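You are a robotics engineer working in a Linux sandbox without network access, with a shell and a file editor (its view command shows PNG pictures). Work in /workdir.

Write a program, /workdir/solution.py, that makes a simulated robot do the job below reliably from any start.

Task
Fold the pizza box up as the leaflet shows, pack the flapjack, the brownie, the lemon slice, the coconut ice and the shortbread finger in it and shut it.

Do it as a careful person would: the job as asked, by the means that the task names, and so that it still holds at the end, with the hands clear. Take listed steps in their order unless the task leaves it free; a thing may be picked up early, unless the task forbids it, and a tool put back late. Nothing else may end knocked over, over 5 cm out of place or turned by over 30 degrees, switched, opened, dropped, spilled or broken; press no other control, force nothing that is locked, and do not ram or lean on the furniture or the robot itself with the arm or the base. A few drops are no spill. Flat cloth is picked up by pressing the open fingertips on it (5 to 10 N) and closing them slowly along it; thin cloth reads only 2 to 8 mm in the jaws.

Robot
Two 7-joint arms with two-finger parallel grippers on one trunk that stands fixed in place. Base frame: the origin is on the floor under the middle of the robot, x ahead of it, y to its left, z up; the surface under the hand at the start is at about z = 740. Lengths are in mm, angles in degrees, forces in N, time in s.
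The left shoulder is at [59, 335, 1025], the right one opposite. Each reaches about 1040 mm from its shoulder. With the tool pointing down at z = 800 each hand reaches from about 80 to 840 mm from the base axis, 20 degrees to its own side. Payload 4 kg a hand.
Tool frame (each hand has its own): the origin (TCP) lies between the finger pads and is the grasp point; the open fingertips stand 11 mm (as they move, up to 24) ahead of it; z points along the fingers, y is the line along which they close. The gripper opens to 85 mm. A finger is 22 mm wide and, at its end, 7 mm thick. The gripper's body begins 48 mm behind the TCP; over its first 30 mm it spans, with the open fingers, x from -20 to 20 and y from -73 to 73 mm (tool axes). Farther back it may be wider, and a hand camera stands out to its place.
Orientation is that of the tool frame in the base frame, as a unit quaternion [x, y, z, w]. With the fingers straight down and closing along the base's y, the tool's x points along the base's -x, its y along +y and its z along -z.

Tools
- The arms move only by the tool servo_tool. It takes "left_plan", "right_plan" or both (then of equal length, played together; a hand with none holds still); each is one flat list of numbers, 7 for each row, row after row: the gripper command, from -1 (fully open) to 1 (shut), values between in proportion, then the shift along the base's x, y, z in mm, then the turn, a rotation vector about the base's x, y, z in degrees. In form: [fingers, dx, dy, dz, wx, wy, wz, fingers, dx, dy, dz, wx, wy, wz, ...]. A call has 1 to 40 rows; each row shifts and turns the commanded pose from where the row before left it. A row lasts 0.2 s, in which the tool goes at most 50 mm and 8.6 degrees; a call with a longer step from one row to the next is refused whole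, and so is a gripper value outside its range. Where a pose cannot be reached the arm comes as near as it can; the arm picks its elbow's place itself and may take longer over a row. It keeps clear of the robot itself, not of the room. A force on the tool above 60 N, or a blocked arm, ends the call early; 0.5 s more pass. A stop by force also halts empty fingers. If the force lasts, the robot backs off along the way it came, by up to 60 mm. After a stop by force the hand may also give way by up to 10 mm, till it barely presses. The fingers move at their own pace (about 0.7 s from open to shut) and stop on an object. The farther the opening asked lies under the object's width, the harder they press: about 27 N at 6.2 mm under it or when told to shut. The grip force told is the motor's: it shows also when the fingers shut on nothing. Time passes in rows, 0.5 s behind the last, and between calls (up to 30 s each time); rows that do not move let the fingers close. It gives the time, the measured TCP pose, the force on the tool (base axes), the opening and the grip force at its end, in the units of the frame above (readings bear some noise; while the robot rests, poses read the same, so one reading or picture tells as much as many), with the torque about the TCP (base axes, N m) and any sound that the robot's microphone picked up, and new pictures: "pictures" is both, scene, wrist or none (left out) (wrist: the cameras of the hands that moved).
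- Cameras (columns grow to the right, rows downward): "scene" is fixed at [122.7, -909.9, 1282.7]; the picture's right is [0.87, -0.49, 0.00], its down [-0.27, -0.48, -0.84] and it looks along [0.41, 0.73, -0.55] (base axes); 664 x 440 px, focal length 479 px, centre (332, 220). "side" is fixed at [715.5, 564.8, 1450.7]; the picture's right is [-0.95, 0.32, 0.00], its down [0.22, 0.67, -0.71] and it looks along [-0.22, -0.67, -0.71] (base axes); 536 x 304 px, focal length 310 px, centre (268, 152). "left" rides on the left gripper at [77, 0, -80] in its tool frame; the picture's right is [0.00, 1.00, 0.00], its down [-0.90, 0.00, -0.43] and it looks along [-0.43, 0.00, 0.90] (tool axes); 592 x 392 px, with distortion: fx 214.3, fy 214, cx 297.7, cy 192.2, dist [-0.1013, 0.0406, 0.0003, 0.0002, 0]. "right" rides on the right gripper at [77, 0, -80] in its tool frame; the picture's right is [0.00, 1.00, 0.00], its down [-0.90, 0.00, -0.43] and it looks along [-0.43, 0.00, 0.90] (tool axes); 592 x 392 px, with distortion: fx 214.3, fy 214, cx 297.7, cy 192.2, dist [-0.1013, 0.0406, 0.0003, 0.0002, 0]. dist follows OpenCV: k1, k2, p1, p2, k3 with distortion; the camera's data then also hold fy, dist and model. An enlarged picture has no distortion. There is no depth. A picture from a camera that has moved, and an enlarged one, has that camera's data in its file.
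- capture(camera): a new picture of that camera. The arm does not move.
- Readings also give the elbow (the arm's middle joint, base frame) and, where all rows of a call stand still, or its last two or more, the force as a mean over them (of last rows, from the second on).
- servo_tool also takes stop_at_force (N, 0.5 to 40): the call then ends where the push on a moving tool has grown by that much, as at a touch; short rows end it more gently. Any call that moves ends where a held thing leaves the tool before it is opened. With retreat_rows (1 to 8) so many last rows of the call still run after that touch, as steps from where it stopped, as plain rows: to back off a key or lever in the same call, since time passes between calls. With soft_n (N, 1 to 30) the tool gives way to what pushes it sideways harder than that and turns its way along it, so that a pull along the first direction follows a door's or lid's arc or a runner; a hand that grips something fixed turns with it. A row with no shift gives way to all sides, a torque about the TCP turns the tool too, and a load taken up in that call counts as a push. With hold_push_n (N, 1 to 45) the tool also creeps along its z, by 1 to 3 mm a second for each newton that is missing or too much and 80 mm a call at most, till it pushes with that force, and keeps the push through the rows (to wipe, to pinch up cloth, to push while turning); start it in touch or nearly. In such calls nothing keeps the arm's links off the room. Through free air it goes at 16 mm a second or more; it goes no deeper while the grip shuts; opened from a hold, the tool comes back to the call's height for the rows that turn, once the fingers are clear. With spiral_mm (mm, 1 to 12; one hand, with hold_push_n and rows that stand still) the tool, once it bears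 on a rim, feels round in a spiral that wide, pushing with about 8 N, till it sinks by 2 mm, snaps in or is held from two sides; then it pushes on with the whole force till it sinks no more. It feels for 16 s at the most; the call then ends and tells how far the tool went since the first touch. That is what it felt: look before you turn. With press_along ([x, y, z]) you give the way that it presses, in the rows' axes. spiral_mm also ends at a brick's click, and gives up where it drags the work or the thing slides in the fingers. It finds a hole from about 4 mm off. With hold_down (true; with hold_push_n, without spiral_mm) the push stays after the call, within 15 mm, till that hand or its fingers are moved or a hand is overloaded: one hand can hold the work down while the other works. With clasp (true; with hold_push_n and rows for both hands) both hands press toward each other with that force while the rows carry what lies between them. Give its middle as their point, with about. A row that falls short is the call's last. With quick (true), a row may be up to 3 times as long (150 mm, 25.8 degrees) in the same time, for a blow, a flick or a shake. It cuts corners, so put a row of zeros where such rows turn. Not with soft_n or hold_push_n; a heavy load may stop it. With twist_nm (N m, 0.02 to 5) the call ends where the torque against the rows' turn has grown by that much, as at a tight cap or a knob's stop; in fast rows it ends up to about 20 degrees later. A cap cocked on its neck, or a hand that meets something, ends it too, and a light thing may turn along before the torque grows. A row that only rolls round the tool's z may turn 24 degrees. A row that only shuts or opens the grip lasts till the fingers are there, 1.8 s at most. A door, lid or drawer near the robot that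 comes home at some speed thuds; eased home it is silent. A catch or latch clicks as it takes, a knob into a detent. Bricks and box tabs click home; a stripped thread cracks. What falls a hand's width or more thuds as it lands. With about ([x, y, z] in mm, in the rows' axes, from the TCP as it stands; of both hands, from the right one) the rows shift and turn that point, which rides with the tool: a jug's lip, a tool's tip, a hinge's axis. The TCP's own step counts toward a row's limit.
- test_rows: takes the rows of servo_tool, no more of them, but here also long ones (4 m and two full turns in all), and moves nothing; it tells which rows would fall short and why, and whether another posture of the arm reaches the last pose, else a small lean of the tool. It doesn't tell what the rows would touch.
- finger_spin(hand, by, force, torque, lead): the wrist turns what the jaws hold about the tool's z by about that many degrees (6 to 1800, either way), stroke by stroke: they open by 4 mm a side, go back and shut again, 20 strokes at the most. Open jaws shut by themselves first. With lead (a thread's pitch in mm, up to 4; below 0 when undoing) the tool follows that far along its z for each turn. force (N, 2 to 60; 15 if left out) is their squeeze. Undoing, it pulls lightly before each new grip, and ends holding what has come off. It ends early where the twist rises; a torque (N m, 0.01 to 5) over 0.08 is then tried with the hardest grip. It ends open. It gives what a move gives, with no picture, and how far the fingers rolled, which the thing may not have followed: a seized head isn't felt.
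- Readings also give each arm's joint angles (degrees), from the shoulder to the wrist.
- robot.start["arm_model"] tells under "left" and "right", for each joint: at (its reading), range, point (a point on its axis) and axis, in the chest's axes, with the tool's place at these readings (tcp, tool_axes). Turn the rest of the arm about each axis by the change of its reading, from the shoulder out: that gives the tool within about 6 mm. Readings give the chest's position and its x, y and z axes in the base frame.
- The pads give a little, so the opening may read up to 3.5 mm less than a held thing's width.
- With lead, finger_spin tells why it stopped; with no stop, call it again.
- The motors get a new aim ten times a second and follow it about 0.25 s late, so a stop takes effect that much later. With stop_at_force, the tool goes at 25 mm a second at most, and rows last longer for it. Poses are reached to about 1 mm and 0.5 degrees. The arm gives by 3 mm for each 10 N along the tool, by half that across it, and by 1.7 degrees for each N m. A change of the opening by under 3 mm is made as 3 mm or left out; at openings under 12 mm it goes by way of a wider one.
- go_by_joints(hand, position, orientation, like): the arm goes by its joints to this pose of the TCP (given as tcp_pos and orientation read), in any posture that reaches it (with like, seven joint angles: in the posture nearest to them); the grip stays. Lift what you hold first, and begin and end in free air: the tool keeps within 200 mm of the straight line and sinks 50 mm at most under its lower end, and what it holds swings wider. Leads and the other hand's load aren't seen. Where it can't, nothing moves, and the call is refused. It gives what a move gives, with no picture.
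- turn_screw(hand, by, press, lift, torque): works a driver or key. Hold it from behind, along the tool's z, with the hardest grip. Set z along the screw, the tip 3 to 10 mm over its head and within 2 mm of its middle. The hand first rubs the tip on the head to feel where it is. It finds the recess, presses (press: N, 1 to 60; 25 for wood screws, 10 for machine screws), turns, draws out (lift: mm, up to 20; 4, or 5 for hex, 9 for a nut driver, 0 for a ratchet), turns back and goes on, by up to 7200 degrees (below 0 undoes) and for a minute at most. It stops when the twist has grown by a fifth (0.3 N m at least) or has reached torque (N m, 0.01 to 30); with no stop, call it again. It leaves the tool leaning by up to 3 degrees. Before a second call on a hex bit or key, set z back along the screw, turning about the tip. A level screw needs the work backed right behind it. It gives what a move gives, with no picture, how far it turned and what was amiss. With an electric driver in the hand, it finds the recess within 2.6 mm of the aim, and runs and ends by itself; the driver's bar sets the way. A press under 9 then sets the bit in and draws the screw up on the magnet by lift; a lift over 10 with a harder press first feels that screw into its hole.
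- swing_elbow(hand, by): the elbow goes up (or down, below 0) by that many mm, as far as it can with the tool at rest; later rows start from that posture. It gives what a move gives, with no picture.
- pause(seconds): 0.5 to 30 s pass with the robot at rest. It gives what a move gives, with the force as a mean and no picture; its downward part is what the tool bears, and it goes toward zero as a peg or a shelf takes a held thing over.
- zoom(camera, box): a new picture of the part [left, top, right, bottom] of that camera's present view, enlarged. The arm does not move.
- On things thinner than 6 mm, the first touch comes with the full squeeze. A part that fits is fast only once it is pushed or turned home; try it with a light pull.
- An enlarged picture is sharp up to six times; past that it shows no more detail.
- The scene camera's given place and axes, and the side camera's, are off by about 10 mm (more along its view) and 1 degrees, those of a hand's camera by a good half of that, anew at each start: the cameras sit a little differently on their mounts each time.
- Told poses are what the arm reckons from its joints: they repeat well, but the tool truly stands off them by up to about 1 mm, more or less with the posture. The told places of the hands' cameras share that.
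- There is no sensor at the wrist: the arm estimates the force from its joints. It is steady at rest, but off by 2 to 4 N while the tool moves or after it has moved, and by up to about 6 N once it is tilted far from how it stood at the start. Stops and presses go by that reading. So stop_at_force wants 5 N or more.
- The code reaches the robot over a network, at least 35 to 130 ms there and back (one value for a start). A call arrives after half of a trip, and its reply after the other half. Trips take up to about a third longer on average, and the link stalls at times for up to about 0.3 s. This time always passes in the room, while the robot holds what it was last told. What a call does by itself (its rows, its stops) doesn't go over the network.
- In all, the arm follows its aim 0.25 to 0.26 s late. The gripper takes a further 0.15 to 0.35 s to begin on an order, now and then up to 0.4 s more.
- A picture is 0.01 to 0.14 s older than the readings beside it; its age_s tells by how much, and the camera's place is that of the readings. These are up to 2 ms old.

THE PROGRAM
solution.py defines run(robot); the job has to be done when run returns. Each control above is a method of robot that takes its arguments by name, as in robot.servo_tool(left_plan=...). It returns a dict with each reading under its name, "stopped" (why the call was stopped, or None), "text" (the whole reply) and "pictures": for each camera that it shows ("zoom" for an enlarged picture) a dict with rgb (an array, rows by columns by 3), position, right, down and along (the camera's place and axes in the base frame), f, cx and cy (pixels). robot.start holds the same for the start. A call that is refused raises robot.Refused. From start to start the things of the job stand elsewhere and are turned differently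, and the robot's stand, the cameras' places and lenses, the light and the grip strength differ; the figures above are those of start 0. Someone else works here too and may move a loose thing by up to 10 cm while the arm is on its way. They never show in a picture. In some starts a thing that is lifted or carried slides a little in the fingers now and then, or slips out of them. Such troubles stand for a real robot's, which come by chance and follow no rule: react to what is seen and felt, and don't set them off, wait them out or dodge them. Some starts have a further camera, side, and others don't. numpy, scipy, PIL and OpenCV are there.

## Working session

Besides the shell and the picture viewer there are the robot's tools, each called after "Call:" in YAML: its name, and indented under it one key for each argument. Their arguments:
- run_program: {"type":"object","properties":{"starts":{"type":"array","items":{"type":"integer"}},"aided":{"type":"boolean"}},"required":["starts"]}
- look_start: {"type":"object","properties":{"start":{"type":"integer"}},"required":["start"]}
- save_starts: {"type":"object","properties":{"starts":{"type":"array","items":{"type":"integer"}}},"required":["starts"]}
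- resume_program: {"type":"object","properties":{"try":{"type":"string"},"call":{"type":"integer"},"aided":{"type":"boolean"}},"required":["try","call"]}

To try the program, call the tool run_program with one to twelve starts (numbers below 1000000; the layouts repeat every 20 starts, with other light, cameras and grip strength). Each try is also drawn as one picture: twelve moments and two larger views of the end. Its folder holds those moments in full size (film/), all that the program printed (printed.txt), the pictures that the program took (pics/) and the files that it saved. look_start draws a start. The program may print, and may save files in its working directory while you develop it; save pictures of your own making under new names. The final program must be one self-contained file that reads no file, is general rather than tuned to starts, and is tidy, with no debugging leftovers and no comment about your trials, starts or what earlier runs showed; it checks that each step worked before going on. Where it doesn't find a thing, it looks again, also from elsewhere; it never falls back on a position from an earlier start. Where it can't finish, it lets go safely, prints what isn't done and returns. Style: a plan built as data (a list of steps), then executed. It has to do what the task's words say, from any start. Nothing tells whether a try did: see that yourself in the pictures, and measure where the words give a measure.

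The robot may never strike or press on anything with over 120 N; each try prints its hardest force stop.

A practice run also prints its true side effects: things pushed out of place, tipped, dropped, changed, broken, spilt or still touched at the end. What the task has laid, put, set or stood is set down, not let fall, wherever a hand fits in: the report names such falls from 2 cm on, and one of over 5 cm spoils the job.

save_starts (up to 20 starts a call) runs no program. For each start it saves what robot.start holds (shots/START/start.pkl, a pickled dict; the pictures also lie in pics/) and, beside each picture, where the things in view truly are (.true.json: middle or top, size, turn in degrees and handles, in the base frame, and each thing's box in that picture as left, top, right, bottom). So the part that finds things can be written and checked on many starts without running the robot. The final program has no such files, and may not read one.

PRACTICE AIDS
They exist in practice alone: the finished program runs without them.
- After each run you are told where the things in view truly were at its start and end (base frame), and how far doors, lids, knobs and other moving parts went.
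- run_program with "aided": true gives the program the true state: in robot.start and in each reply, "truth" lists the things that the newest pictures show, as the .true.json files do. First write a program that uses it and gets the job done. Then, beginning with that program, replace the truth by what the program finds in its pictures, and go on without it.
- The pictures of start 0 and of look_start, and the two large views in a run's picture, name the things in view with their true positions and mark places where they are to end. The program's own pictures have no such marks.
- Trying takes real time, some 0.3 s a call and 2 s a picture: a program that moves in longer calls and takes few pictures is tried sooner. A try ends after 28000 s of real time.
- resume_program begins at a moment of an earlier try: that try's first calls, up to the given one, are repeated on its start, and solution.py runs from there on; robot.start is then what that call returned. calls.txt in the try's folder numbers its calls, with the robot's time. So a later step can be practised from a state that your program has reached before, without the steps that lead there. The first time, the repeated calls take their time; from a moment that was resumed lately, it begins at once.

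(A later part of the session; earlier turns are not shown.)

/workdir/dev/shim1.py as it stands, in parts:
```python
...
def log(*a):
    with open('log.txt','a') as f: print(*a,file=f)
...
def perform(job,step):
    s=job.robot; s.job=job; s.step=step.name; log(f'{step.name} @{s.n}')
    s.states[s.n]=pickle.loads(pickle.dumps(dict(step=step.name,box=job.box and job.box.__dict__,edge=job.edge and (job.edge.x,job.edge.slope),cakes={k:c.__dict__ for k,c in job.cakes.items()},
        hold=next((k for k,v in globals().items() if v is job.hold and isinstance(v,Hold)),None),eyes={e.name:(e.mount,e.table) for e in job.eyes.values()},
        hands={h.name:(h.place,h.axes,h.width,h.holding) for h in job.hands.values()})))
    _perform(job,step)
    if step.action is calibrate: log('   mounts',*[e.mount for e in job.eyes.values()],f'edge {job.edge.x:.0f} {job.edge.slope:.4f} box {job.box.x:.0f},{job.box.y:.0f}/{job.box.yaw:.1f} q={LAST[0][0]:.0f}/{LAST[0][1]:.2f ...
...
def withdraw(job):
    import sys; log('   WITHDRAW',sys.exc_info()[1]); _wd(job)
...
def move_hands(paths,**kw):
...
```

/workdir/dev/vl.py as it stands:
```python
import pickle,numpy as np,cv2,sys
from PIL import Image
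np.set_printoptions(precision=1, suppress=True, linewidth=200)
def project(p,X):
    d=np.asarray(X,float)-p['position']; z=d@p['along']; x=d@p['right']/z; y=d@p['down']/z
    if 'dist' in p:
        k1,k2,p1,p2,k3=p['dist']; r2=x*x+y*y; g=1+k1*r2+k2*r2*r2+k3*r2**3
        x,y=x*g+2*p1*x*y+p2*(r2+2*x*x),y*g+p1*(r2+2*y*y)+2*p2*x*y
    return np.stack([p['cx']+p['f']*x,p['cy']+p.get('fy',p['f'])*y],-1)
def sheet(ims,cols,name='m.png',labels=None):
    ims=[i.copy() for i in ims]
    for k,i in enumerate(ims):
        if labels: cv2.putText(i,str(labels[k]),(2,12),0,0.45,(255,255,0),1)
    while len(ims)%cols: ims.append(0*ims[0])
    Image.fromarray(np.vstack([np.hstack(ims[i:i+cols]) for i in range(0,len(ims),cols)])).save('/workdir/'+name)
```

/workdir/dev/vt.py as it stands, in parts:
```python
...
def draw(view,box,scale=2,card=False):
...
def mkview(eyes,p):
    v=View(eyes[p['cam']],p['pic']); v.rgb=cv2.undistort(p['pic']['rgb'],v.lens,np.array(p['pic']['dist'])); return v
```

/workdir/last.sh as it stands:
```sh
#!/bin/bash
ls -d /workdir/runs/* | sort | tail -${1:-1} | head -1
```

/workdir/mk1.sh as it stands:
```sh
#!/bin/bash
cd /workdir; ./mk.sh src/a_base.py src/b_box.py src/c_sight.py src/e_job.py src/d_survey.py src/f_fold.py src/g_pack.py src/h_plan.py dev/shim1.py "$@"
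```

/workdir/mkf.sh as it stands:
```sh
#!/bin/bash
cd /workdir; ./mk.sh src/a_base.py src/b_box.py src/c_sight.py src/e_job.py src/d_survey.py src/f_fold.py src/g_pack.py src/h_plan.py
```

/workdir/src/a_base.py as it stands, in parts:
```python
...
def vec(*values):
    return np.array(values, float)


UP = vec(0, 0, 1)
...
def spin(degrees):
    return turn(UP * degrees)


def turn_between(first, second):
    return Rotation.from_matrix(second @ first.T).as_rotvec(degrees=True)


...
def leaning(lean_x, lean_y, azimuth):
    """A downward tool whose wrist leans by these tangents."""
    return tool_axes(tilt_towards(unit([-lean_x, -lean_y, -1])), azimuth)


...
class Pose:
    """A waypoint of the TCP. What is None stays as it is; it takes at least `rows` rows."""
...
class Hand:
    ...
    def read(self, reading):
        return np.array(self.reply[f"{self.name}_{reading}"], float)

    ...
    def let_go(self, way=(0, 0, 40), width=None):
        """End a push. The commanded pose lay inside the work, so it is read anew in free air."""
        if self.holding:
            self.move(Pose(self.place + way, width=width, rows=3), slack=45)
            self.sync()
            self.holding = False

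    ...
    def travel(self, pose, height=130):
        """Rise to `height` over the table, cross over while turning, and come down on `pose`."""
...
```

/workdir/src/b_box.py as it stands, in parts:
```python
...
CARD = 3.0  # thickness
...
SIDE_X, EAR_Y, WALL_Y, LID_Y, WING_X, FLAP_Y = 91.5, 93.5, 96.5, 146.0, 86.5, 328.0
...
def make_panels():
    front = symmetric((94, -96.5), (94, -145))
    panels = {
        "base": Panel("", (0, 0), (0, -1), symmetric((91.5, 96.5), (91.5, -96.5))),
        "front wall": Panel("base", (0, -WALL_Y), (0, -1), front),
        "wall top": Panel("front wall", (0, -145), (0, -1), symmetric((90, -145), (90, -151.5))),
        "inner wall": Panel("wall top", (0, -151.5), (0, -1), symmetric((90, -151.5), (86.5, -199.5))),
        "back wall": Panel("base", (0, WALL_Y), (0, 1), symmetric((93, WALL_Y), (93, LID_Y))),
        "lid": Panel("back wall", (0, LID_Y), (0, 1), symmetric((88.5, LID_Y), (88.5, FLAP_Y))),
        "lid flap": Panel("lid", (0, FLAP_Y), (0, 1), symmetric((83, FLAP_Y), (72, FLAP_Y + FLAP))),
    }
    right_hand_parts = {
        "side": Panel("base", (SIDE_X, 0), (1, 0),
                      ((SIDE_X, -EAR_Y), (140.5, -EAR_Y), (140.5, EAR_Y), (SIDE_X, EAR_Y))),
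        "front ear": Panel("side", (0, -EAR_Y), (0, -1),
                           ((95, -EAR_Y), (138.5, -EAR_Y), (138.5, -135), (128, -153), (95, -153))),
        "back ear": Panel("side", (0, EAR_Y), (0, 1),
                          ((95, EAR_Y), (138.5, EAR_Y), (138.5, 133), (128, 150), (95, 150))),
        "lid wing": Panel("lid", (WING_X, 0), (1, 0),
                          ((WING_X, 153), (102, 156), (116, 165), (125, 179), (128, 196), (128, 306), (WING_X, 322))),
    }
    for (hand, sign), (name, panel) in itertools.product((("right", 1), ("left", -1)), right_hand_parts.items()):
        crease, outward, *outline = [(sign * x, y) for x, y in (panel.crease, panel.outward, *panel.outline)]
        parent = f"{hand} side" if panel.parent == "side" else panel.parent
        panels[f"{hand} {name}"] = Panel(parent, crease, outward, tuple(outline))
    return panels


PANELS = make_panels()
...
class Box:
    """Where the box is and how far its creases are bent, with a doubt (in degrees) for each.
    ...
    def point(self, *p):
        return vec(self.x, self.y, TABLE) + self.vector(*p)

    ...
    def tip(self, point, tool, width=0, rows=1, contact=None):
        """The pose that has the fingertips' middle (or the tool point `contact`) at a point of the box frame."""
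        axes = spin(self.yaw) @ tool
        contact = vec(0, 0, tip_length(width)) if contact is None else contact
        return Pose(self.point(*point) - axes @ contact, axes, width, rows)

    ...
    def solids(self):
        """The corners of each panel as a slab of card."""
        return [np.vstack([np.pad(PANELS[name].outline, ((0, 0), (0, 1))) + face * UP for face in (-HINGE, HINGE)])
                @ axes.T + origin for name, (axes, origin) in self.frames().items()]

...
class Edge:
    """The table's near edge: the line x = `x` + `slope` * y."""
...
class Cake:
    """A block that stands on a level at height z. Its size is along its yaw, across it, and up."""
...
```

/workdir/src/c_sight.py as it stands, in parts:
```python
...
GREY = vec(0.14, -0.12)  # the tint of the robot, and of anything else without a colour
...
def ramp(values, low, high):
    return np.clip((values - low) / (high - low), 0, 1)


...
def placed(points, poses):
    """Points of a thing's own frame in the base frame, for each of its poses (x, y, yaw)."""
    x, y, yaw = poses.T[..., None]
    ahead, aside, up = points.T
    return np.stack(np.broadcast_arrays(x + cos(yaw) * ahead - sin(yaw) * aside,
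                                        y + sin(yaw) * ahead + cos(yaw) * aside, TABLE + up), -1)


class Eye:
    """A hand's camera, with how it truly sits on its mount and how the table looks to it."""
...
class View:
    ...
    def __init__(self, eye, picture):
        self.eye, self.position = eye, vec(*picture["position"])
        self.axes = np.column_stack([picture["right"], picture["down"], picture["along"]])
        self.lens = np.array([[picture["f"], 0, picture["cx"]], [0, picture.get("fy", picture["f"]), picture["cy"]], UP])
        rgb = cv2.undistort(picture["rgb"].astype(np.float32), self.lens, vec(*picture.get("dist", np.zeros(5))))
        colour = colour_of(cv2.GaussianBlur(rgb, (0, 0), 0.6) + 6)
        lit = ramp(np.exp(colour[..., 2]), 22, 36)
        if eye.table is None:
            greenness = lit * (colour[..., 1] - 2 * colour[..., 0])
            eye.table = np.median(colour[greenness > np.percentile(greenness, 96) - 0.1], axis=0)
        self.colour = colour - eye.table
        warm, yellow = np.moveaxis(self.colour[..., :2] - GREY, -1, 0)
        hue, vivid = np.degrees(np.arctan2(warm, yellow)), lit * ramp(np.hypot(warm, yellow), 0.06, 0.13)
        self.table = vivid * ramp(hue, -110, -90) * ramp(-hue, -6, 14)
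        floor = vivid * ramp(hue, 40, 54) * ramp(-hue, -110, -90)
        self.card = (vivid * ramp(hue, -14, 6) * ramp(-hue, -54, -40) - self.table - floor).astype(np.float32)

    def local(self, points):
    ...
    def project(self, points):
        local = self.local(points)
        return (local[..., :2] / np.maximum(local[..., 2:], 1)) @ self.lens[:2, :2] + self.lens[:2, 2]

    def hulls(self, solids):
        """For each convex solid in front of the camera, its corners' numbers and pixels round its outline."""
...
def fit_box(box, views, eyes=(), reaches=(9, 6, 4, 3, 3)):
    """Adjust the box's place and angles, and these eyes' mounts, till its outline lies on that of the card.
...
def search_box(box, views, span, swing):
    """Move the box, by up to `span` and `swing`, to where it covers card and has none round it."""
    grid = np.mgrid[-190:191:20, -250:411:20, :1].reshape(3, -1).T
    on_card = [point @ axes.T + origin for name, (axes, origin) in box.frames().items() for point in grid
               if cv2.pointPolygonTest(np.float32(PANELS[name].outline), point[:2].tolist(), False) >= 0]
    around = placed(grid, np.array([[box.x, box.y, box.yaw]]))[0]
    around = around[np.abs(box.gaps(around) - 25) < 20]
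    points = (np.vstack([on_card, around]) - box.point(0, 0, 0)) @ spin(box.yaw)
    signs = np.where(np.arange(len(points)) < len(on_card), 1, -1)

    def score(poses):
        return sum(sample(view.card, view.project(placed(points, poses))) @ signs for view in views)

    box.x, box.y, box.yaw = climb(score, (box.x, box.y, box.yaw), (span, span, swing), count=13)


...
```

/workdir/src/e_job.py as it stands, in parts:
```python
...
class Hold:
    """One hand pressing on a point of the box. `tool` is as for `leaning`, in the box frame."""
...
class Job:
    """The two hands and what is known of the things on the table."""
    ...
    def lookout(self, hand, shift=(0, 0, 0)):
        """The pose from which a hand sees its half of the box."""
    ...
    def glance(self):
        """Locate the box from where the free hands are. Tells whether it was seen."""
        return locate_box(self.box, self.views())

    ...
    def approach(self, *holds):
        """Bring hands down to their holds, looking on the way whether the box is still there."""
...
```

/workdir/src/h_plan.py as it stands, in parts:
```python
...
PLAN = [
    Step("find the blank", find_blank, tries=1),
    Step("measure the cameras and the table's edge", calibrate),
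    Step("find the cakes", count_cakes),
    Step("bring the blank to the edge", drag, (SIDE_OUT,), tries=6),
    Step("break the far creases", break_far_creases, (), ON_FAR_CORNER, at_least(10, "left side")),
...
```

```bash
cd /workdir; cut -c1-190 runs/039_start18/log.txt | head -24; echo; cut -c1-190 runs/039_start0/log.txt | head -40; echo; cut -c1-190 runs/039_start17/log.txt | head -12
```

```text
find the blank @0
measure the cameras and the table's edge @4
   mounts [ 0.5 -0.  -0.1 -3.7  0.5 -6.4] [ 0.3 -0.7 -0.3 -3.  -3.2  6.9] edge 218 -0.0108 box 402,-224/177.9 q=969/0.98 [-0.9  0.9  0.1]
find the cakes @12
   [18] cakes br 509,254 m0.9 e1 fl 340,69 m1.4 e2 co 305,256 m1.5 e4 le 379,164 m1.3 e1 sh 483,135 m1.3 e1
bring the blank to the edge @18
   [33] box 341,-291/179.7 d=[ 4. -1. -1.] q=536/0.92 
break the far creases @33
   [41] left hand : row 3 (row 3: the arm would meet the robot's body; short by 4.0 mm and 0.0 degrees)
   [43] left hand : row 1 (row 1: the arm would meet the robot's body; short by 9.0 mm and 0.0 degrees)
   WITHDRAW the left hand fell short of its goal
   [51] box 341,-291/179.7 d=[0. 1. 0.] q=509/0.92  LS=1
   [60] left hand : row 2 (row 2: the arm would meet the robot's body; short by 13.0 mm and 0.0 degrees)
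   WITHDRAW the left hand fell short of its goal
   [68] box 340,-291/179.7 d=[-0.  1.  0.] q=517/0.91  LS=1
   [76] left hand : row 3 (row 3: the arm would meet the robot's body; short by 4.0 mm and 0.0 degrees)
   [78] left hand : row 1 (row 1: the arm would meet the robot's body; short by 15.0 mm and 0.0 degrees)
   WITHDRAW the left hand fell short of its goal
   [86] box 341,-291/179.7 d=[0. 1. 0.] q=514/0.92  LS=1
   WITHDRAW the left hand fell short of its goal
end 88 141.5 real 189

find the blank @0
measure the cameras and the table's edge @4
   mounts [ 0.4 -0.1 -0.6  1.1 -0.3  6.8] [-0.4  0.3  0.7  0.6 -4.9 -6.3] edge 371 -0.0033 box 543,-259/143.6 q=873/0.97 [-0.3  0.1  0.5]
find the cakes @12
   [18] cakes co 630,157 m0.9 e0 fl 649,250 m0.9 e2 le 506,18 m1.1 e1 sh 676,100 m1.2 e1 br 487,184 m2.0 e1
bring the blank to the edge @18
   [33] box 502,-287/165.3 d=[ 25.   3. -15.] q=455/0.97 
   [48] box 489,-291/174.7 d=[12. -1. -6.] q=512/0.97 
   [63] box 487,-291/177.1 d=[10. -1. -3.] q=527/0.97 
   [78] box 485,-291/178.0 d=[ 9. -1. -2.] q=529/0.97 
   [93] box 486,-291/178.2 d=[ 9. -1. -2.] q=534/0.97 
   [108] box 486,-291/178.2 d=[ 9. -1. -2.] q=530/0.97 
   WITHDRAW it did not come out right
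end 110 148.2 real 200

find the blank @0
measure the cameras and the table's edge @4
   mounts [-0.  -0.3  0.4  1.5  1.2 -2.3] [-0.1 -0.2  0.3 -0.3 -6.2  7.7] edge 219 -0.0108 box 396,-184/180.5 q=952/0.98 [ 0.3  0.3 -0.1]
find the cakes @12
   [18] cakes fl 293,90 m1.2 e1 co 553,32 m1.1 e1 br 559,271 m1.2 e1 le 492,138 m1.4 e1 sh 317,226 m1.9 e4
bring the blank to the edge @18
   [33] box 341,-290/180.0 d=[ 4. -0. -1.] q=484/0.94 
break the far creases @33
   [41] left hand : row 3 (row 3: the arm would meet the robot's body; short by 4.0 mm and 0.0 degrees)
   [42] left hand : row 1 (row 1: the arm would meet the robot's body; short by 4.0 mm and 0.0 degrees)
   [43] left hand : row 2 (row 2: the arm would meet the robot's body; short by 11.0 mm and 0.0 degrees)
   WITHDRAW the left hand fell short of its goal
```

```bash
cd /workdir
cat > dev/res.py <<'E'


def restore(robot):
    st=pickle.load(open(f'/workdir/runs/{RUN}/data.pkl','rb'))['states'][N0]
    job=Job(robot); job.box=Box(**st['box']); job.edge=Edge(*st['edge']); job.cakes={k:Cake(**c) for k,c in st['cakes'].items()}
    job.hold=globals()[st['hold']] if st['hold'] else None
    for h in job.hands.values():
        job.eyes[h].mount,job.eyes[h].table=st['eyes'][h.name]; h.place,h.axes,h.width,h.holding=st['hands'][h.name]
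    robot.job=job
    return job,st['step']
def _run(robot):
    job,name=restore(robot)
    if 'experiment' in globals(): return experiment(job)
    names=[s.name for s in PLAN]
    for step in PLAN[names.index(name):]:
        try: perform(job,step)
        except (Failed,robot.Refused) as t: print('Could not',step.name,t); job.withdraw(); return
        if step.name==globals().get('STOP'): return
E
cat > rs.sh <<'E'
#!/bin/bash
cd /workdir; echo "RUN='$1'; N0=$2" > /tmp/rs_args.py; shift; shift; ./mk1.sh /tmp/rs_args.py dev/res.py "$@"
E
chmod +x rs.sh
cat > /tmp/x.py <<'E'
def experiment(job):
    box=job.box; L=job.left; R=job.robot.r
    job.travel(job.right,job.lookout(job.right,(0,100,0)))
    job.travel(L,box.tip((60,-55,120),leaning(0.4,-0.3,90),0))
    for az in (90,180):
      for lx in (0,0.2,0.4,0.7):
        out=[]
        for z in (-24,-12,0,12,30):
            p=box.tip((100,-55,z),leaning(lx,-0.3,az),0); tipx=box.point(100,-55,z)[0]
            t=R.test_rows(left_plan=[1,*(p.place-L.place),*turn_between(L.axes,p.axes),1,140-tipx,0,0,0,0,0])['text']
            m=re.findall(r'row 2.*?short by ([\d.]+)',t); out.append(140+float(m[0]) if m else t[:60])
        log(az,lx,out)
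    log(t)
    pushing = dict(hold_push_n=10, hold_down=True, press_along=[0, 0, -1])
    for force,moves in ((10,((12,1),(-12,1),(12,2),(-12,2),(12,5),(-20,5))),(5,((12,1),(-12,1),(12,5)))):
      pushing['hold_push_n']=force
      for d,n in moves:
        job.approach(Hold("left", (0, -30, CARD), (0, -0.2, 180), 0, 10), Hold("right", (0, 270, CARD), (0, 0.2, 180), 0, 10))
        H=list(job.hands.values()); move_hands({h:[Pose(rows=4)] for h in H},**pushing); p0=[h.place.copy() for h in H]; x0=vec(box.x,box.y,box.yaw); t0=job.robot.t
        move_hands({h:[Pose(h.place+(d,0,0),rows=n)] for h in H},**pushing); dp=[h.place-p for h,p in zip(H,p0)]; t1=job.robot.t
        for h in H: h.holding=True; h.let_go(70*UP)
        job.glance(); log('DRAG',force,d,n,vec(box.x,box.y,box.yaw)-x0,*dp,round(t1-t0,1))
E
./rs.sh 039_start18 33 /tmp/x.py
```

```text
(no output)
```

Call:
resume_program:
  try: "039_start18"
  call: 33

```text
start 18: the program ran to its end; ended at 196 s after 160 calls; force stops 0; side effects: none; picture: runs/040_start18/film.png
truly, at the start (base frame, mm): pizza box middle [403.0, -225.0, 741.0], turned 178.0 degrees; flapjack middle [342.0, 68.0, 749.0], turned -125.0 degrees; pizza box inside top [403.0, -226.0, 743.0], turned 178.0 degrees; brownie middle [510.0, 254.0, 750.0], turned -6.0 degrees; lemon slice middle [380.0, 163.0, 750.0], turned -110.0 degrees; coconut ice middle [308.0, 254.0, 750.0], turned -76.0 degrees; shortbread finger middle [484.0, 134.0, 748.0], turned 51.0 degrees; pizza box front wall middle [407.0, -104.0, 741.0], turned to -0.0 degrees (shut 90.0, open 0.0); pizza box wall top middle [408.0, -77.0, 741.0], turned to -0.0 degrees (shut 90.0, open 0.0); pizza box left front ear middle [523.0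, -107.0, 741.0], turned to -0.0 degrees (shut 90.0, open 0.0); pizza box inner wall middle [410.0, -50.0, 741.0], turned to 0.0 degrees (shut 90.0, open 0.0); pizza box left side middle [518.0, -229.0, 741.0], turned to 0.0 degrees (shut 90.0, open 0.0); pizza box right front ear middle [292.0, -98.0, 741.0], turned to -0.0 degrees (shut 90.0, open 0.0); pizza box right side middle [287.0, -220.0, 741.0], turned to 0.0 degrees (shut 90.0, open 0.0); box leaflet middle [743.0, -140.0, 873.0], turned -96.0 degrees; pizza box back wall middle [398.0, -345.0, 741.0], turned to -0.0 degrees (shut 90.0, open 0.0)
truly, at the end (base frame, mm): pizza box middle [349.0, -300.0, 742.0], turned 179.0 degrees; flapjack middle [342.0, 68.0, 749.0], turned -125.0 degrees; pizza box inside top [349.0, -302.0, 743.0], turned 179.0 degrees; brownie middle [510.0, 254.0, 750.0], turned -6.0 degrees; lemon slice middle [380.0, 163.0, 750.0], turned -110.0 degrees; coconut ice middle [308.0, 254.0, 750.0], turned -76.0 degrees; shortbread finger middle [484.0, 134.0, 748.0], turned 51.0 degrees; pizza box lid middle [345.0, -536.0, 741.0], turned to 0.0 degrees (shut 90.0, open 0.0); pizza box lid flap middle [344.0, -647.0, 742.0], turned to 0.0 degrees (shut 90.0, open 0.0); pizza box front wall middle [350.0, -179.0, 742.0], turned to 0.0 degrees (shut 90.0, open 0.0); pizza box left lid wing middle [451.0, -541.0, 742.0], turned to 0.2 degrees (shut 90.0, open 0.0); pizza box wall top middle [351.0, -152.0, 742.0], turned to 0.0 degrees (shut 90.0, open 0.0); pizza box right lid wing middle [239.0, -538.0, 742.0], turned to 0.0 degrees (shut 90.0, open 0.0); pizza box left side middle [464.0, -302.0, 742.0], turned to 0.0 degrees (shut 90.0, open 0.0); pizza box right side middle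 [233.0, -299.0, 742.0], turned to 0.0 degrees (shut 90.0, open 0.0); pizza box inner wall middle [351.0, -125.0, 742.0], turned to 0.0 degrees (shut 90.0, open 0.0)
truly, parts that move: pizza box front wall turns from 90 (shut) to 0 (open) degrees: -0 at the start, -0 to -0 on the way, 0 at the end; pizza box wall top turns from 90 (shut) to 0 (open) degrees: -0 at the start, -0 to -0 on the way, 0 at the end; pizza box left front ear turns from 90 (shut) to 0 (open) degrees: -0 at the start, -0 to -0 on the way, 0 at the end; pizza box inner wall turns from 90 (shut) to 0 (open) degrees: 0 at the start, 0 to 0 on the way, 0 at the end; pizza box left side turns from 90 (shut) to 0 (open) degrees: 0 at the start, 0 to 0 on the way, 0 at the end; pizza box right front ear turns from 90 (shut) to 0 (open) degrees: -0 at the start, -0 to -0 on the way, 0 at the end; pizza box right side turns from 90 (shut) to 0 (open) degrees: 0 at the start, 0 to 0 on the way, 0 at the end; pizza box back wall turns from 90 (shut) to 0 (open) degrees: -0 at the start, -0 to -0 on the way, -0 at the end
```

```bash
cd /workdir; grep -v '\] box' $(./last.sh)/log.txt | cut -c1-300
```

```text
90 0 [177.0, 177.0, 172.0, 'every row is in reach', 'every row is in reach']
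90 0.2 [182.0, 179.0, 175.0, 'every row is in reach', 'every row is in reach']
90 0.4 [206.0, 184.0, 178.0, 167.0, 165.0]
90 0.7 [242.0, 196.0, 196.0, 196.0, 203.0]
180 0 [175.0, 175.0, 175.0, 'every row is in reach', 'every row is in reach']
180 0.2 [181.0, 178.0, 175.0, 'every row is in reach', 'every row is in reach']
180 0.4 [186.0, 182.0, 177.0, 'every row is in reach', 'every row is in reach']
180 0.7 [202.0, 191.0, 182.0, 'every row is in reach', 'every row is in reach']
every row is in reach
   [47] LOST 341,-291/179.7 d=[0. 0. 0.] q=175/0.70 
DRAG 10 12 1 [0. 0. 0.] [ 9.3 -1.2  0. ] [10.3 -1.   0. ] 0.9
   [51] LOST 341,-291/179.7 d=[0. 0. 0.] q=180/0.68 
   [68] LOST 349,-292/179.8 d=[0. 0. 0.] q=146/0.65 
DRAG 10 -12 1 [0. 0. 0.] [-8.1 -1.2  0.2] [-8.7 -1.   0.2] 0.8
DRAG 10 12 2 [ 7.8 -0.6  0.2] [ 9.3 -1.7  0. ] [10.  -1.3 -0.1] 1.2
   [90] LOST 349,-294/179.8 d=[0. 0. 0.] q=153/0.68 
DRAG 10 -12 2 [0. 0. 0.] [-7.6 -1.1 -0.1] [-9.1 -0.7  0.2] 0.9
   [101] LOST 343,-295/179.5 d=[0. 0. 0.] q=168/0.69 
DRAG 10 12 5 [0. 0. 0.] [ 9.3 -1.9  0.1] [10.8 -1.1  0. ] 1.6
   [116] LOST 351,-296/179.8 d=[0. 0. 0.] q=150/0.66 
DRAG 10 -20 5 [0. 0. 0.] [-14.8  -1.    0.2] [-16.7  -1.2  -0.1] 1.6
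DRAG 5 12 1 [8.2 0.2 0. ] [11.7 -0.1 -0.2] [11.1  0.  -0.1] 0.8
   [142] LOST 346,-298/179.5 d=[0. 0. 0.] q=152/0.69 
DRAG 5 -12 1 [0. 0. 0.] [-9.3 -0.7  0.1] [-10.2  -0.9  -0.2] 0.8
DRAG 5 12 5 [ 8.8 -0.8  0.1] [11.2 -1.   0. ] [11.  -0.1  0.2] 1.6
end 153 195.8 real 234
```

```bash
cd /workdir; cat >> dev/vt.py <<'E'
def load(run):
    D=pickle.load(open(f'/workdir/runs/{run}/data.pkl','rb'))
    for p in D['pics']:
        if p['pic']['rgb'].ndim<3: p['pic']['rgb']=cv2.imdecode(p['pic']['rgb'],1)
    eyes={n:Eye(None,H(n)) for n in ('left','right')}
    if D.get('states'):
        for n,(m,t) in D['states'][max(D['states'])]['eyes'].items(): eyes[n].mount,eyes[n].table=m,t
    return D,eyes
E
cat > /tmp/v.py <<'E'
exec(open('/workdir/dev/vt.py').read())
np.set_printoptions(precision=2)
D,_=load('040_start18'); _,eyes=load('039_start18')
P=[p for p in D['pics'] if p['n'] in (46,47)]; ims=[]
for p in P:
    v=mkview(eyes,p); b=Box(**p['box']); ims+=[draw(v,b,1),draw(v,b,1,True)]
sheet(ims,2)
for run in ('039_start18','039_start17','039_start0'):
    D,eyes=load(run)
    for p in D['pics'][4:6]:
        v=mkview(eyes,p); b=Box(**D['states'][12]['box']); m=np.zeros(v.card.shape,np.uint8)
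        for _,h in v.hulls(b.solids()): cv2.fillConvexPoly(m,h.astype(np.int32),1)
        m=cv2.erode(m,np.ones((7,7)))>0; c=v.colour[...,:2]-GREY; s=np.hypot(c[...,0],c[...,1]); h=np.degrees(np.arctan2(c[...,0],c[...,1]))
        o=(cv2.dilate(m.astype(np.uint8),np.ones((21,21)))==0)&(v.card>0.3)
        print(run,p['cam'],'card sat',np.percentile(s[m],[2,50,98]),'hue',np.percentile(h[m],[2,50,98]),'false',o.sum(),np.percentile(s[o],[25,50,75]))
E
python3 /tmp/v.py
```

```text
039_start18 left card sat [0.26 0.28 0.3 ] hue [24.2  26.26 27.38] false 12188 [0.09 0.1  0.16]
039_start18 right card sat [0.26 0.28 0.3 ] hue [26.46 30.39 32.3 ] false 4469 [0.1  0.14 0.38]
039_start17 left card sat [0.26 0.29 0.31] hue [24.43 26.51 28.01] false 6802 [0.11 0.12 0.27]
039_start17 right card sat [0.24 0.28 0.3 ] hue [15.91 28.4  30.72] false 3012 [0.11 0.15 0.41]
039_start0 left card sat [0.28 0.31 0.33] hue [24.06 26.2  27.81] false 13177 [0.11 0.26 0.39]
039_start0 right card sat [0.27 0.3  0.32] hue [26.56 30.08 33.33] false 10888 [0.12 0.23 0.37]
```

View /workdir/m.png

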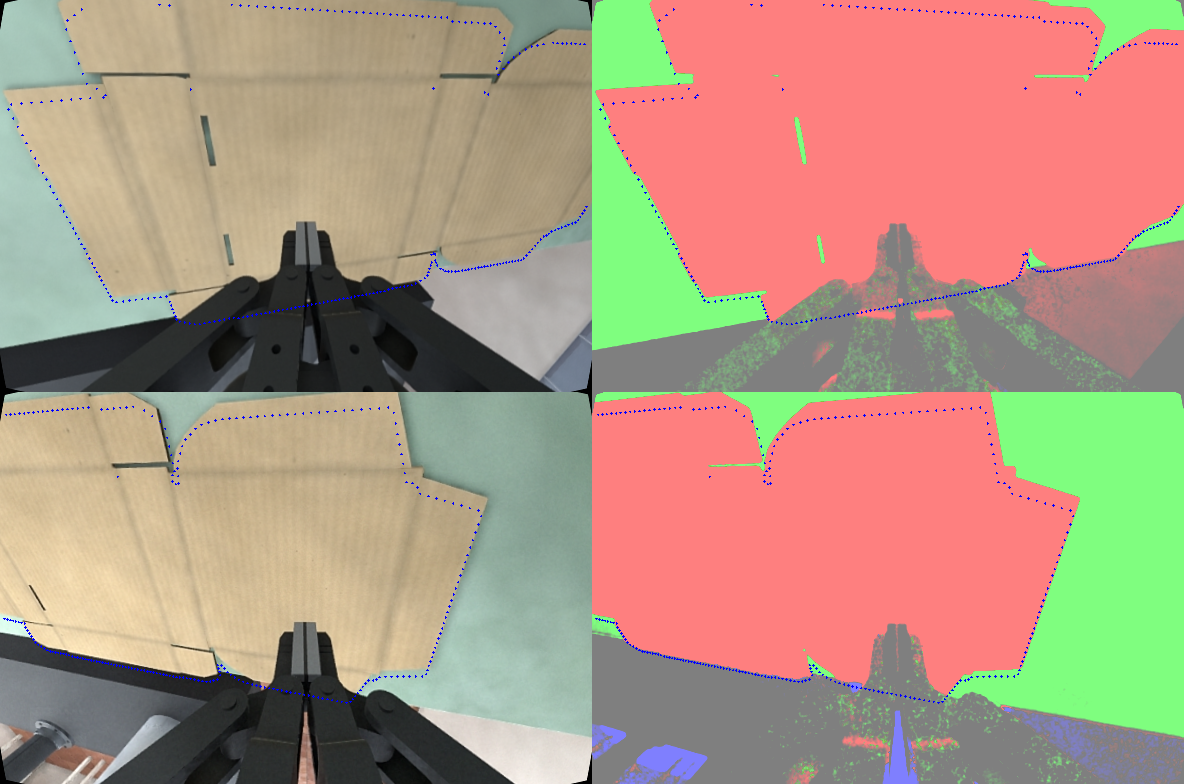

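```bash
cd /workdir; cat > /tmp/v.py <<'E'
exec(open('/workdir/dev/vt.py').read())
D,eyes=load('039_start0'); b=Box(**D['states'][12]['box'])
ims=[]
for p,(y0,y1) in ((D['pics'][5],(120,385)),(D['pics'][4],(-215,-70))):
    v=mkview(eyes,p); k=4
    X,Y=np.meshgrid(np.arange(-150,-20,1/k),np.arange(y0,y1,1/k),indexing='ij')
    P=placed(np.stack([X,Y,0*X+3],-1).reshape(-1,3),np.array([[b.x,b.y,b.yaw]]))[0].reshape(*X.shape,3)
    im=cv2.remap(v.rgb,v.project(P).astype(np.float32),None,cv2.INTER_CUBIC)
    for pn in PANELS.values(): cv2.polylines(im,[np.round([((y-y0)*k,(x+150)*k) for x,y in pn.outline]).astype(np.int32)],True,(0,0,255),1)
    for y in range(y0+(-y0)%20,y1,20): cv2.putText(im,str(y),((y-y0)*k,12),0,0.35,(255,255,255)); cv2.line(im,((y-y0)*k,0),((y-y0)*k,25),(255,255,255))
    ims.append(im)
from PIL import Image; Image.fromarray(np.hstack(ims)).save('m.png')
E
python3 /tmp/v.py
```

```text
(no output)
```

View /workdir/m.png

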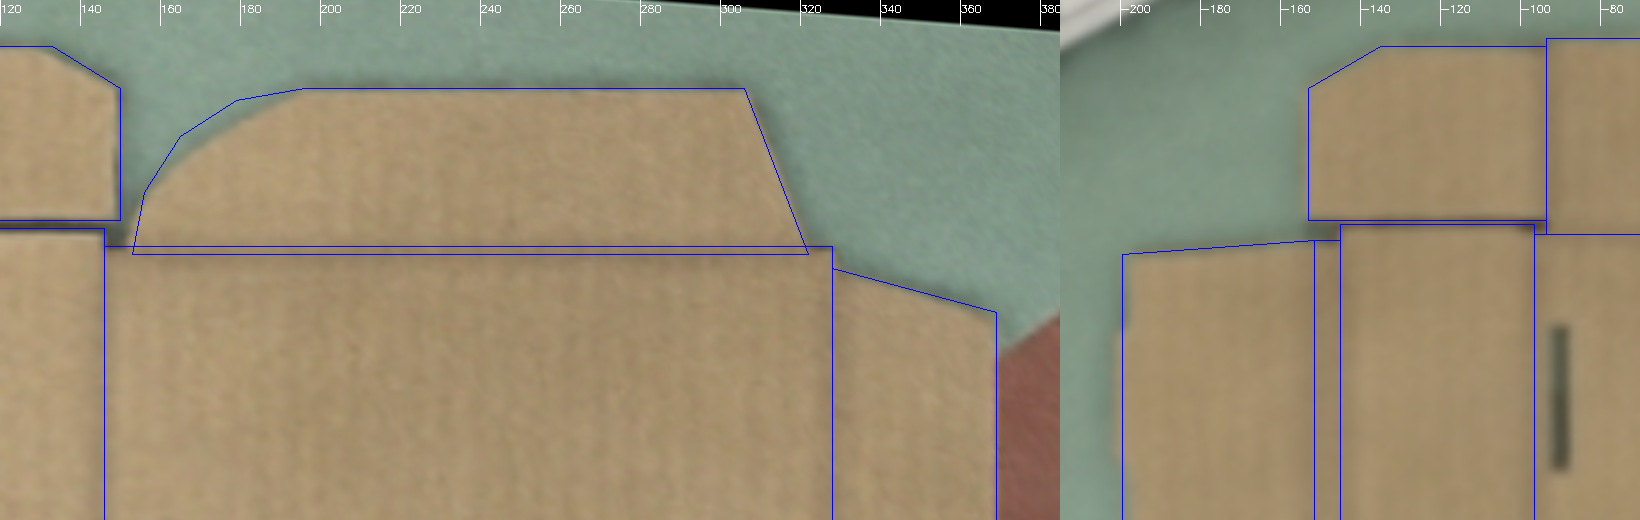

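```bash
cd /workdir; cat > dev/sub.py <<'E'
def sub(p,*pairs):
    p='/workdir/src/'+p; s=open(p).read()
    for a,b in pairs:
        assert s.count(a)==1,(p,a,s.count(a)); s=s.replace(a,b)
    open(p,'w').write(s)
def between(p,a,b,new):
    p='/workdir/src/'+p; s=open(p).read(); i=s.index(a); j=s.index(b,i) if b else len(s)
    open(p,'w').write(s[:i]+new+s[j:])
E
python3 - <<'E'
exec(open('/workdir/dev/sub.py').read())
sub('b_box.py',("((WING_X, 153), (102, 156), (116, 165), (125, 179), (128, 196), (128, 306), (WING_X, 322))","((WING_X, 151.5), (102, 156), (113, 168), (128, 196), (128, 307), (WING_X, 323))"))
sub('c_sight.py',('''        hue, vivid = np.degrees(np.arctan2(warm, yellow)), lit * ramp(np.hypot(warm, yellow), 0.06, 0.13)
        self.table = vivid * ramp(hue, -110, -90) * ramp(-hue, -6, 14)
        floor = vivid * ramp(hue, 40, 54) * ramp(-hue, -110, -90)
        self.card = (vivid * ramp(hue, -14, 6) * ramp(-hue, -54, -40) - self.table - floor).astype(np.float32)
''','''        hue, vivid = np.degrees(np.arctan2(warm, yellow)), np.hypot(warm, yellow)
        self.table = lit * ramp(vivid, 0.06, 0.13) * ramp(hue, -110, -90) * ramp(hue, 6, -14)
        floor = lit * ramp(vivid, 0.11, 0.18) * ramp(hue, 40, 54) * ramp(hue, 110, 90)
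        card = lit * ramp(vivid, 0.11, 0.18) * ramp(hue, -14, 6) * ramp(hue, 54, 40)
        self.card = (card - self.table - floor).astype(np.float32)
'''))
E
cat > /tmp/v.py <<'E'
exec(open('/workdir/dev/vt.py').read())
D,_=load('040_start18'); _,eyes=load('039_start18')
for n in (47,51,68):
  P=[p for p in D['pics'] if p['n'] in (n-1,n)]; V=[mkview(eyes,p) for p in P]
  for span,swing in ((0,0),(40,8),(130,35)):
    b=Box(**P[0]['box'])
    if span: search_box(b,V,span,swing)
    c=vec(b.x,b.y,b.yaw); r=fit_box(b,V); print(n,span,c,vec(b.x,b.y,b.yaw),np.round(r,2))
  if n==47: sheet([draw(v,b,1.5) for v in V],2)
E
python3 /tmp/v.py
```

```text
47 0 [ 340.7 -290.8  179.7] [ 348.9 -291.8  179.8] [189.3   0.9]
47 40 [ 341.1 -288.8  180. ] [ 348.9 -291.8  179.8] [189.3   0.9]
47 130 [ 342.  -289.5  179.7] [ 348.9 -291.8  179.8] [189.3   0.9]
51 0 [ 340.7 -290.8  179.7] [ 349.  -291.7  179.8] [196.3   0.9]
51 40 [ 341.1 -288.8  180. ] [ 349.  -291.7  179.8] [196.3   0.9]
51 130 [ 340.7 -289.5  180. ] [ 349.  -291.7  179.8] [196.3   0.9]
68 0 [ 348.7 -292.1  179.8] [ 341.5 -292.6  179.6] [153.9   0.9]
68 40 [ 331.2 -290.4  180.3] [ 341.5 -292.6  179.6] [153.9   0.9]
68 130 [ 331.1 -289.4  180.5] [ 341.5 -292.6  179.6] [152.9   0.9]
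```

View /workdir/m.png

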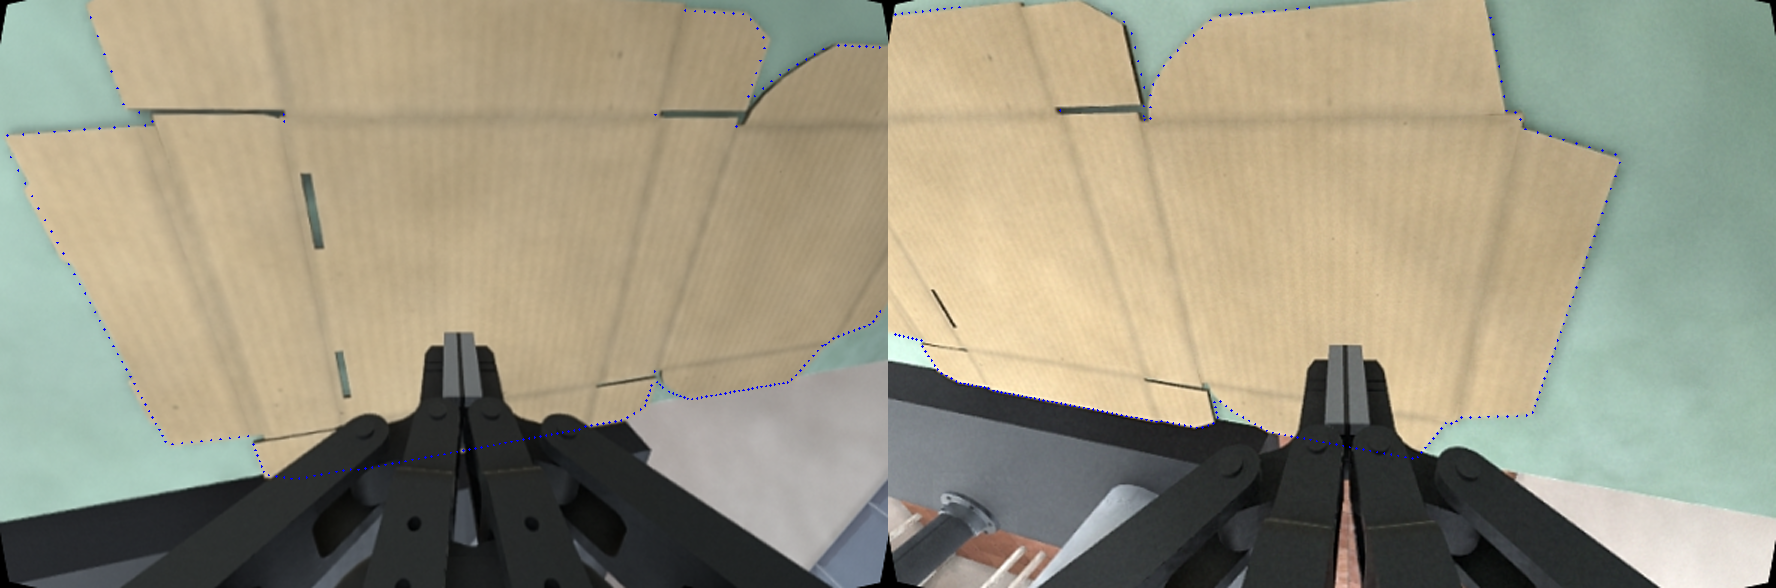

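```bash
cd /workdir; python3 - <<'E'
exec(open('/workdir/dev/sub.py').read())
sub('c_sight.py',("    grid = np.mgrid[-190:191:20, -250:411:20, :1].reshape(3, -1).T\n","    grid = np.mgrid[-300:301:20, -300:441:20, :1].reshape(3, -1).T @ spin(17)  # askew to the card's edges\n"))
p='dev/res.py'; s=open(p).read()
s=s.replace("st=pickle.load(open(f'/workdir/runs/{RUN}/data.pkl','rb'))['states'][N0]","S=pickle.load(open(f'/workdir/runs/{RUN}/data.pkl','rb'))['states']; K=max(k for k in S if k<=N0); st=S[K]")
s=s.replace("h.place,h.axes,h.width,h.holding=st['hands'][h.name]","h.holding=st['hands'][h.name][3]\n        if K==N0: h.place,h.axes,h.width,h.holding=st['hands'][h.name]")
open(p,'w').write(s)
E
cat > /tmp/x.py <<'E'
def experiment(job):
    box=job.box; box.x,box.y,box.yaw=487,-291,177.1
    pushing = dict(hold_push_n=10, hold_down=True, press_along=[0, 0, -1])
    for force,w,ylid,moves in ((10,0,270,(-15,15)),(20,0,270,(-15,15)),(6,0,270,(-15,15)),(15,40,270,(-15,15)),(10,0,200,(-15,15))):
      pushing['hold_push_n']=force
      for d in moves:
        job.approach(Hold("left", (0, -30, CARD), (0, -0.2, 180), w, 10), Hold("right", (0, ylid, CARD), (0, 0.2, 180), w, 10))
        H=list(job.hands.values()); f0=[h.read('ft_force') for h in H]; move_hands({h:[Pose(rows=4)] for h in H},**pushing); p0=[h.place.copy() for h in H]; x0=vec(box.x,box.y,box.yaw); f1=[h.read('ft_force') for h in H]
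        move_hands({h:[Pose(h.place+(d,0,0),rows=2)] for h in H},**pushing); dp=[h.place-p for h,p in zip(H,p0)]; f2=[h.read('ft_force') for h in H]
        for h in H: h.holding=True; h.let_go(70*UP)
        job.glance(); log('DRAG',force,w,ylid,d,vec(box.x,box.y,box.yaw)-x0,'hands',*dp,'F',*np.round(f0),*np.round(f1),*np.round(f2))
E
./rs.sh 039_start0 63 /tmp/x.py
```

```text
(no output)
```

Call:
resume_program:
  try: "039_start0"
  call: 63

```text
start 0: the program ran to its end; ended at 207 s after 116 calls; force stops 0; side effects: none; picture: runs/041_start0/film.png
truly, at the start (base frame, mm): pizza box middle [543.0, -259.0, 741.0], turned 143.0 degrees; flapjack middle [649.0, 249.0, 749.0], turned 63.0 degrees; pizza box inside top [542.0, -260.0, 743.0], turned 143.0 degrees; brownie middle [488.0, 184.0, 750.0], turned 104.0 degrees; lemon slice middle [507.0, 18.0, 750.0], turned -170.0 degrees; coconut ice middle [630.0, 157.0, 750.0], turned -179.0 degrees; shortbread finger middle [676.0, 99.0, 748.0], turned 16.0 degrees; pizza box right side middle [450.0, -190.0, 741.0], turned to 0.0 degrees (shut 90.0, open 0.0); pizza box back wall middle [471.0, -356.0, 741.0], turned to -0.0 degrees (shut 90.0, open 0.0); pizza box right back ear middle [379.0, -287.0, 741.0], turned to 0.0 degrees (shut 90.0, open 0.0); pizza box front wall middle [615.0, -162.0, 741.0], turned to -0.0 degrees (shut 90.0, open 0.0); pizza box right front ear middle [523.0, -92.0, 741.0], turned to -0.0 degrees (shut 90.0, open 0.0); pizza box left side middle [636.0, -328.0, 741.0], turned to -0.0 degrees (shut 90.0, open 0.0); pizza box wall top middle [632.0, -140.0, 741.0], turned to -0.0 degrees (shut 90.0, open 0.0); pizza box left back ear middle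 [564.0, -424.0, 741.0], turned to 0.0 degrees (shut 90.0, open 0.0); pizza box inner wall middle [648.0, -118.0, 741.0], turned to 0.0 degrees (shut 90.0, open 0.0)
truly, at the end (base frame, mm): pizza box middle [502.0, -303.0, 742.0], turned 176.0 degrees; flapjack middle [649.0, 249.0, 749.0], turned 63.0 degrees; pizza box inside top [502.0, -304.0, 743.0], turned 176.0 degrees; brownie middle [488.0, 184.0, 750.0], turned 104.0 degrees; lemon slice middle [507.0, 18.0, 750.0], turned -170.0 degrees; coconut ice middle [630.0, 157.0, 750.0], turned -179.0 degrees; shortbread finger middle [676.0, 99.0, 748.0], turned 16.0 degrees; pizza box lid middle [486.0, -539.0, 741.0], turned to 0.0 degrees (shut 90.0, open 0.0); pizza box back wall middle [494.0, -423.0, 742.0], turned to -0.0 degrees (shut 90.0, open 0.0); pizza box front wall middle [510.0, -182.0, 742.0], turned to 0.0 degrees (shut 90.0, open 0.0); pizza box left lid wing middle [591.0, -549.0, 742.0], turned to 0.1 degrees (shut 90.0, open 0.0); pizza box wall top middle [512.0, -155.0, 742.0], turned to -0.0 degrees (shut 90.0, open 0.0); pizza box right lid wing middle [380.0, -535.0, 742.0], turned to 0.1 degrees (shut 90.0, open 0.0); pizza box left side middle [617.0, -311.0, 742.0], turned to 0.2 degrees (shut 90.0, open 0.0); pizza box right side middle [387.0, -295.0, 742.0], turned to 0.1 degrees (shut 90.0, open 0.0); pizza box inner wall middle [514.0, -128.0, 742.0], turned to -0.0 degrees (shut 90.0, open 0.0)
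truly, parts that move: pizza box right side turns from 90 (shut) to 0 (open) degrees: 0 at the start, 0 to 0.1 on the way, 0.1 at the end; pizza box back wall turns from 90 (shut) to 0 (open) degrees: -0 at the start, -0 to -0 on the way, -0 at the end; pizza box right back ear turns from 90 (shut) to 0 (open) degrees: 0 at the start, 0 to 0.1 on the way, 0.1 at the end; pizza box front wall turns from 90 (shut) to 0 (open) degrees: -0 at the start, -0 to -0 on the way, 0 at the end; pizza box right front ear turns from 90 (shut) to 0 (open) degrees: -0 at the start, -0 to -0 on the way, 0 at the end; pizza box left side turns from 90 (shut) to 0 (open) degrees: -0 at the start, -0 to 0.2 on the way, 0.2 at the end; pizza box wall top turns from 90 (shut) to 0 (open) degrees: -0 at the start, -0 to -0 on the way, -0 at the end; pizza box left back ear turns from 90 (shut) to 0 (open) degrees: 0 at the start, 0 to 0.1 on the way, 0.1 at the end
```

```bash
cd /workdir; grep -v '\] box' $(./last.sh)/log.txt | cut -c1-300
```

```text
DRAG 10 0 270 -15 [-9.  -0.6 -0.2] hands [-9.9 -0.4  0.2] [-10.6  -1.    0.1] F [-1.  0. -1.] [ 1.  2. -0.] [-4.  5. 10.] [-2.  3. 10.] [3. 1. 7.] [4. 0. 9.]
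DRAG 10 0 270 15 [11.4 -1.7  0.1] hands [12.6 -2.5  0.2] [12.8 -1.4  0.1] F [-1.  0. -0.] [1. 0. 0.] [-3.  5. 10.] [-2.  2. 10.] [-5.  1. 10.] [-5.  0. 12.]
DRAG 20 0 270 -15 [-5.  -1.3 -0.3] hands [-5.4 -0.7  0. ] [-6.6 -1.1  0.2] F [-1.  1.  0.] [ 2.  1. -1.] [-5.  8. 18.] [-4.  4. 20.] [ 6.  3. 15.] [ 8.  3. 15.]
DRAG 20 0 270 15 [ 9.8 -2.4  0.3] hands [11.1 -4.1  0. ] [11.6 -2.7  0.1] F [-1.  0. -1.] [ 1.  1. -2.] [-5.  9. 17.] [-4.  4. 19.] [-9.  5. 19.] [-8.  0. 18.]
DRAG 6 0 270 -15 [-9.9 -1.3 -0.3] hands [-10.9  -0.8   0.1] [-11.5  -0.9   0.3] F [-1.  1. -0.] [-1.  2. -2.] [-2.  2.  5.] [-2.  3.  8.] [2. 1. 6.] [2. 1. 7.]
DRAG 6 0 270 15 [11.7 -0.8  0.3] hands [13.2 -1.7 -0.4] [13.6 -1.2  0. ] F [-0.  0. -0.] [ 2.  2. -1.] [-2.  3.  6.] [-1.  2.  7.] [-4.  1.  6.] [-4.  0.  7.]
DRAG 15 40 270 -15 [-6.4 -1.  -0.4] hands [-8.4  3.5 -3.7] [-9.   0.9 -0.6] F [-1.  1. -1.] [ 1. -0. -1.] [-5.  6. 14.] [-2. -4.  4.] [ 4.  6. 10.] [ 7. -1. 13.]
DRAG 15 40 270 15 [ 9.4 -1.  -0.5] hands [14.9  1.1 -5.9] [13.2  2.  -4.3] F [-1.  1. -0.] [ 0.  2. -2.] [-4.  7. 15.] [-3. -4. 10.] [-2.  6.  9.] [-4. -1.  8.]
DRAG 10 0 200 -15 [-8.7 -0.5 -0.2] hands [-9.7 -0.4  0. ] [-10.   -0.6   0. ] F [-0.  1.  0.] [ 0.  3. -2.] [-3.  4. 10.] [ 0.  1. 10.] [3. 2. 8.] [6. 1. 8.]
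DRAG 10 0 200 15 [12.  -1.4  0.1] hands [13.  -2.1  0. ] [13.1 -1.3 -0.3] F [-0.  1.  0.] [-1. -1. -2.] [-4.  5. 10.] [-4.  2. 10.] [-6.  3.  8.] [-6.  1. 10.]
end 179 207.1 real 188
```

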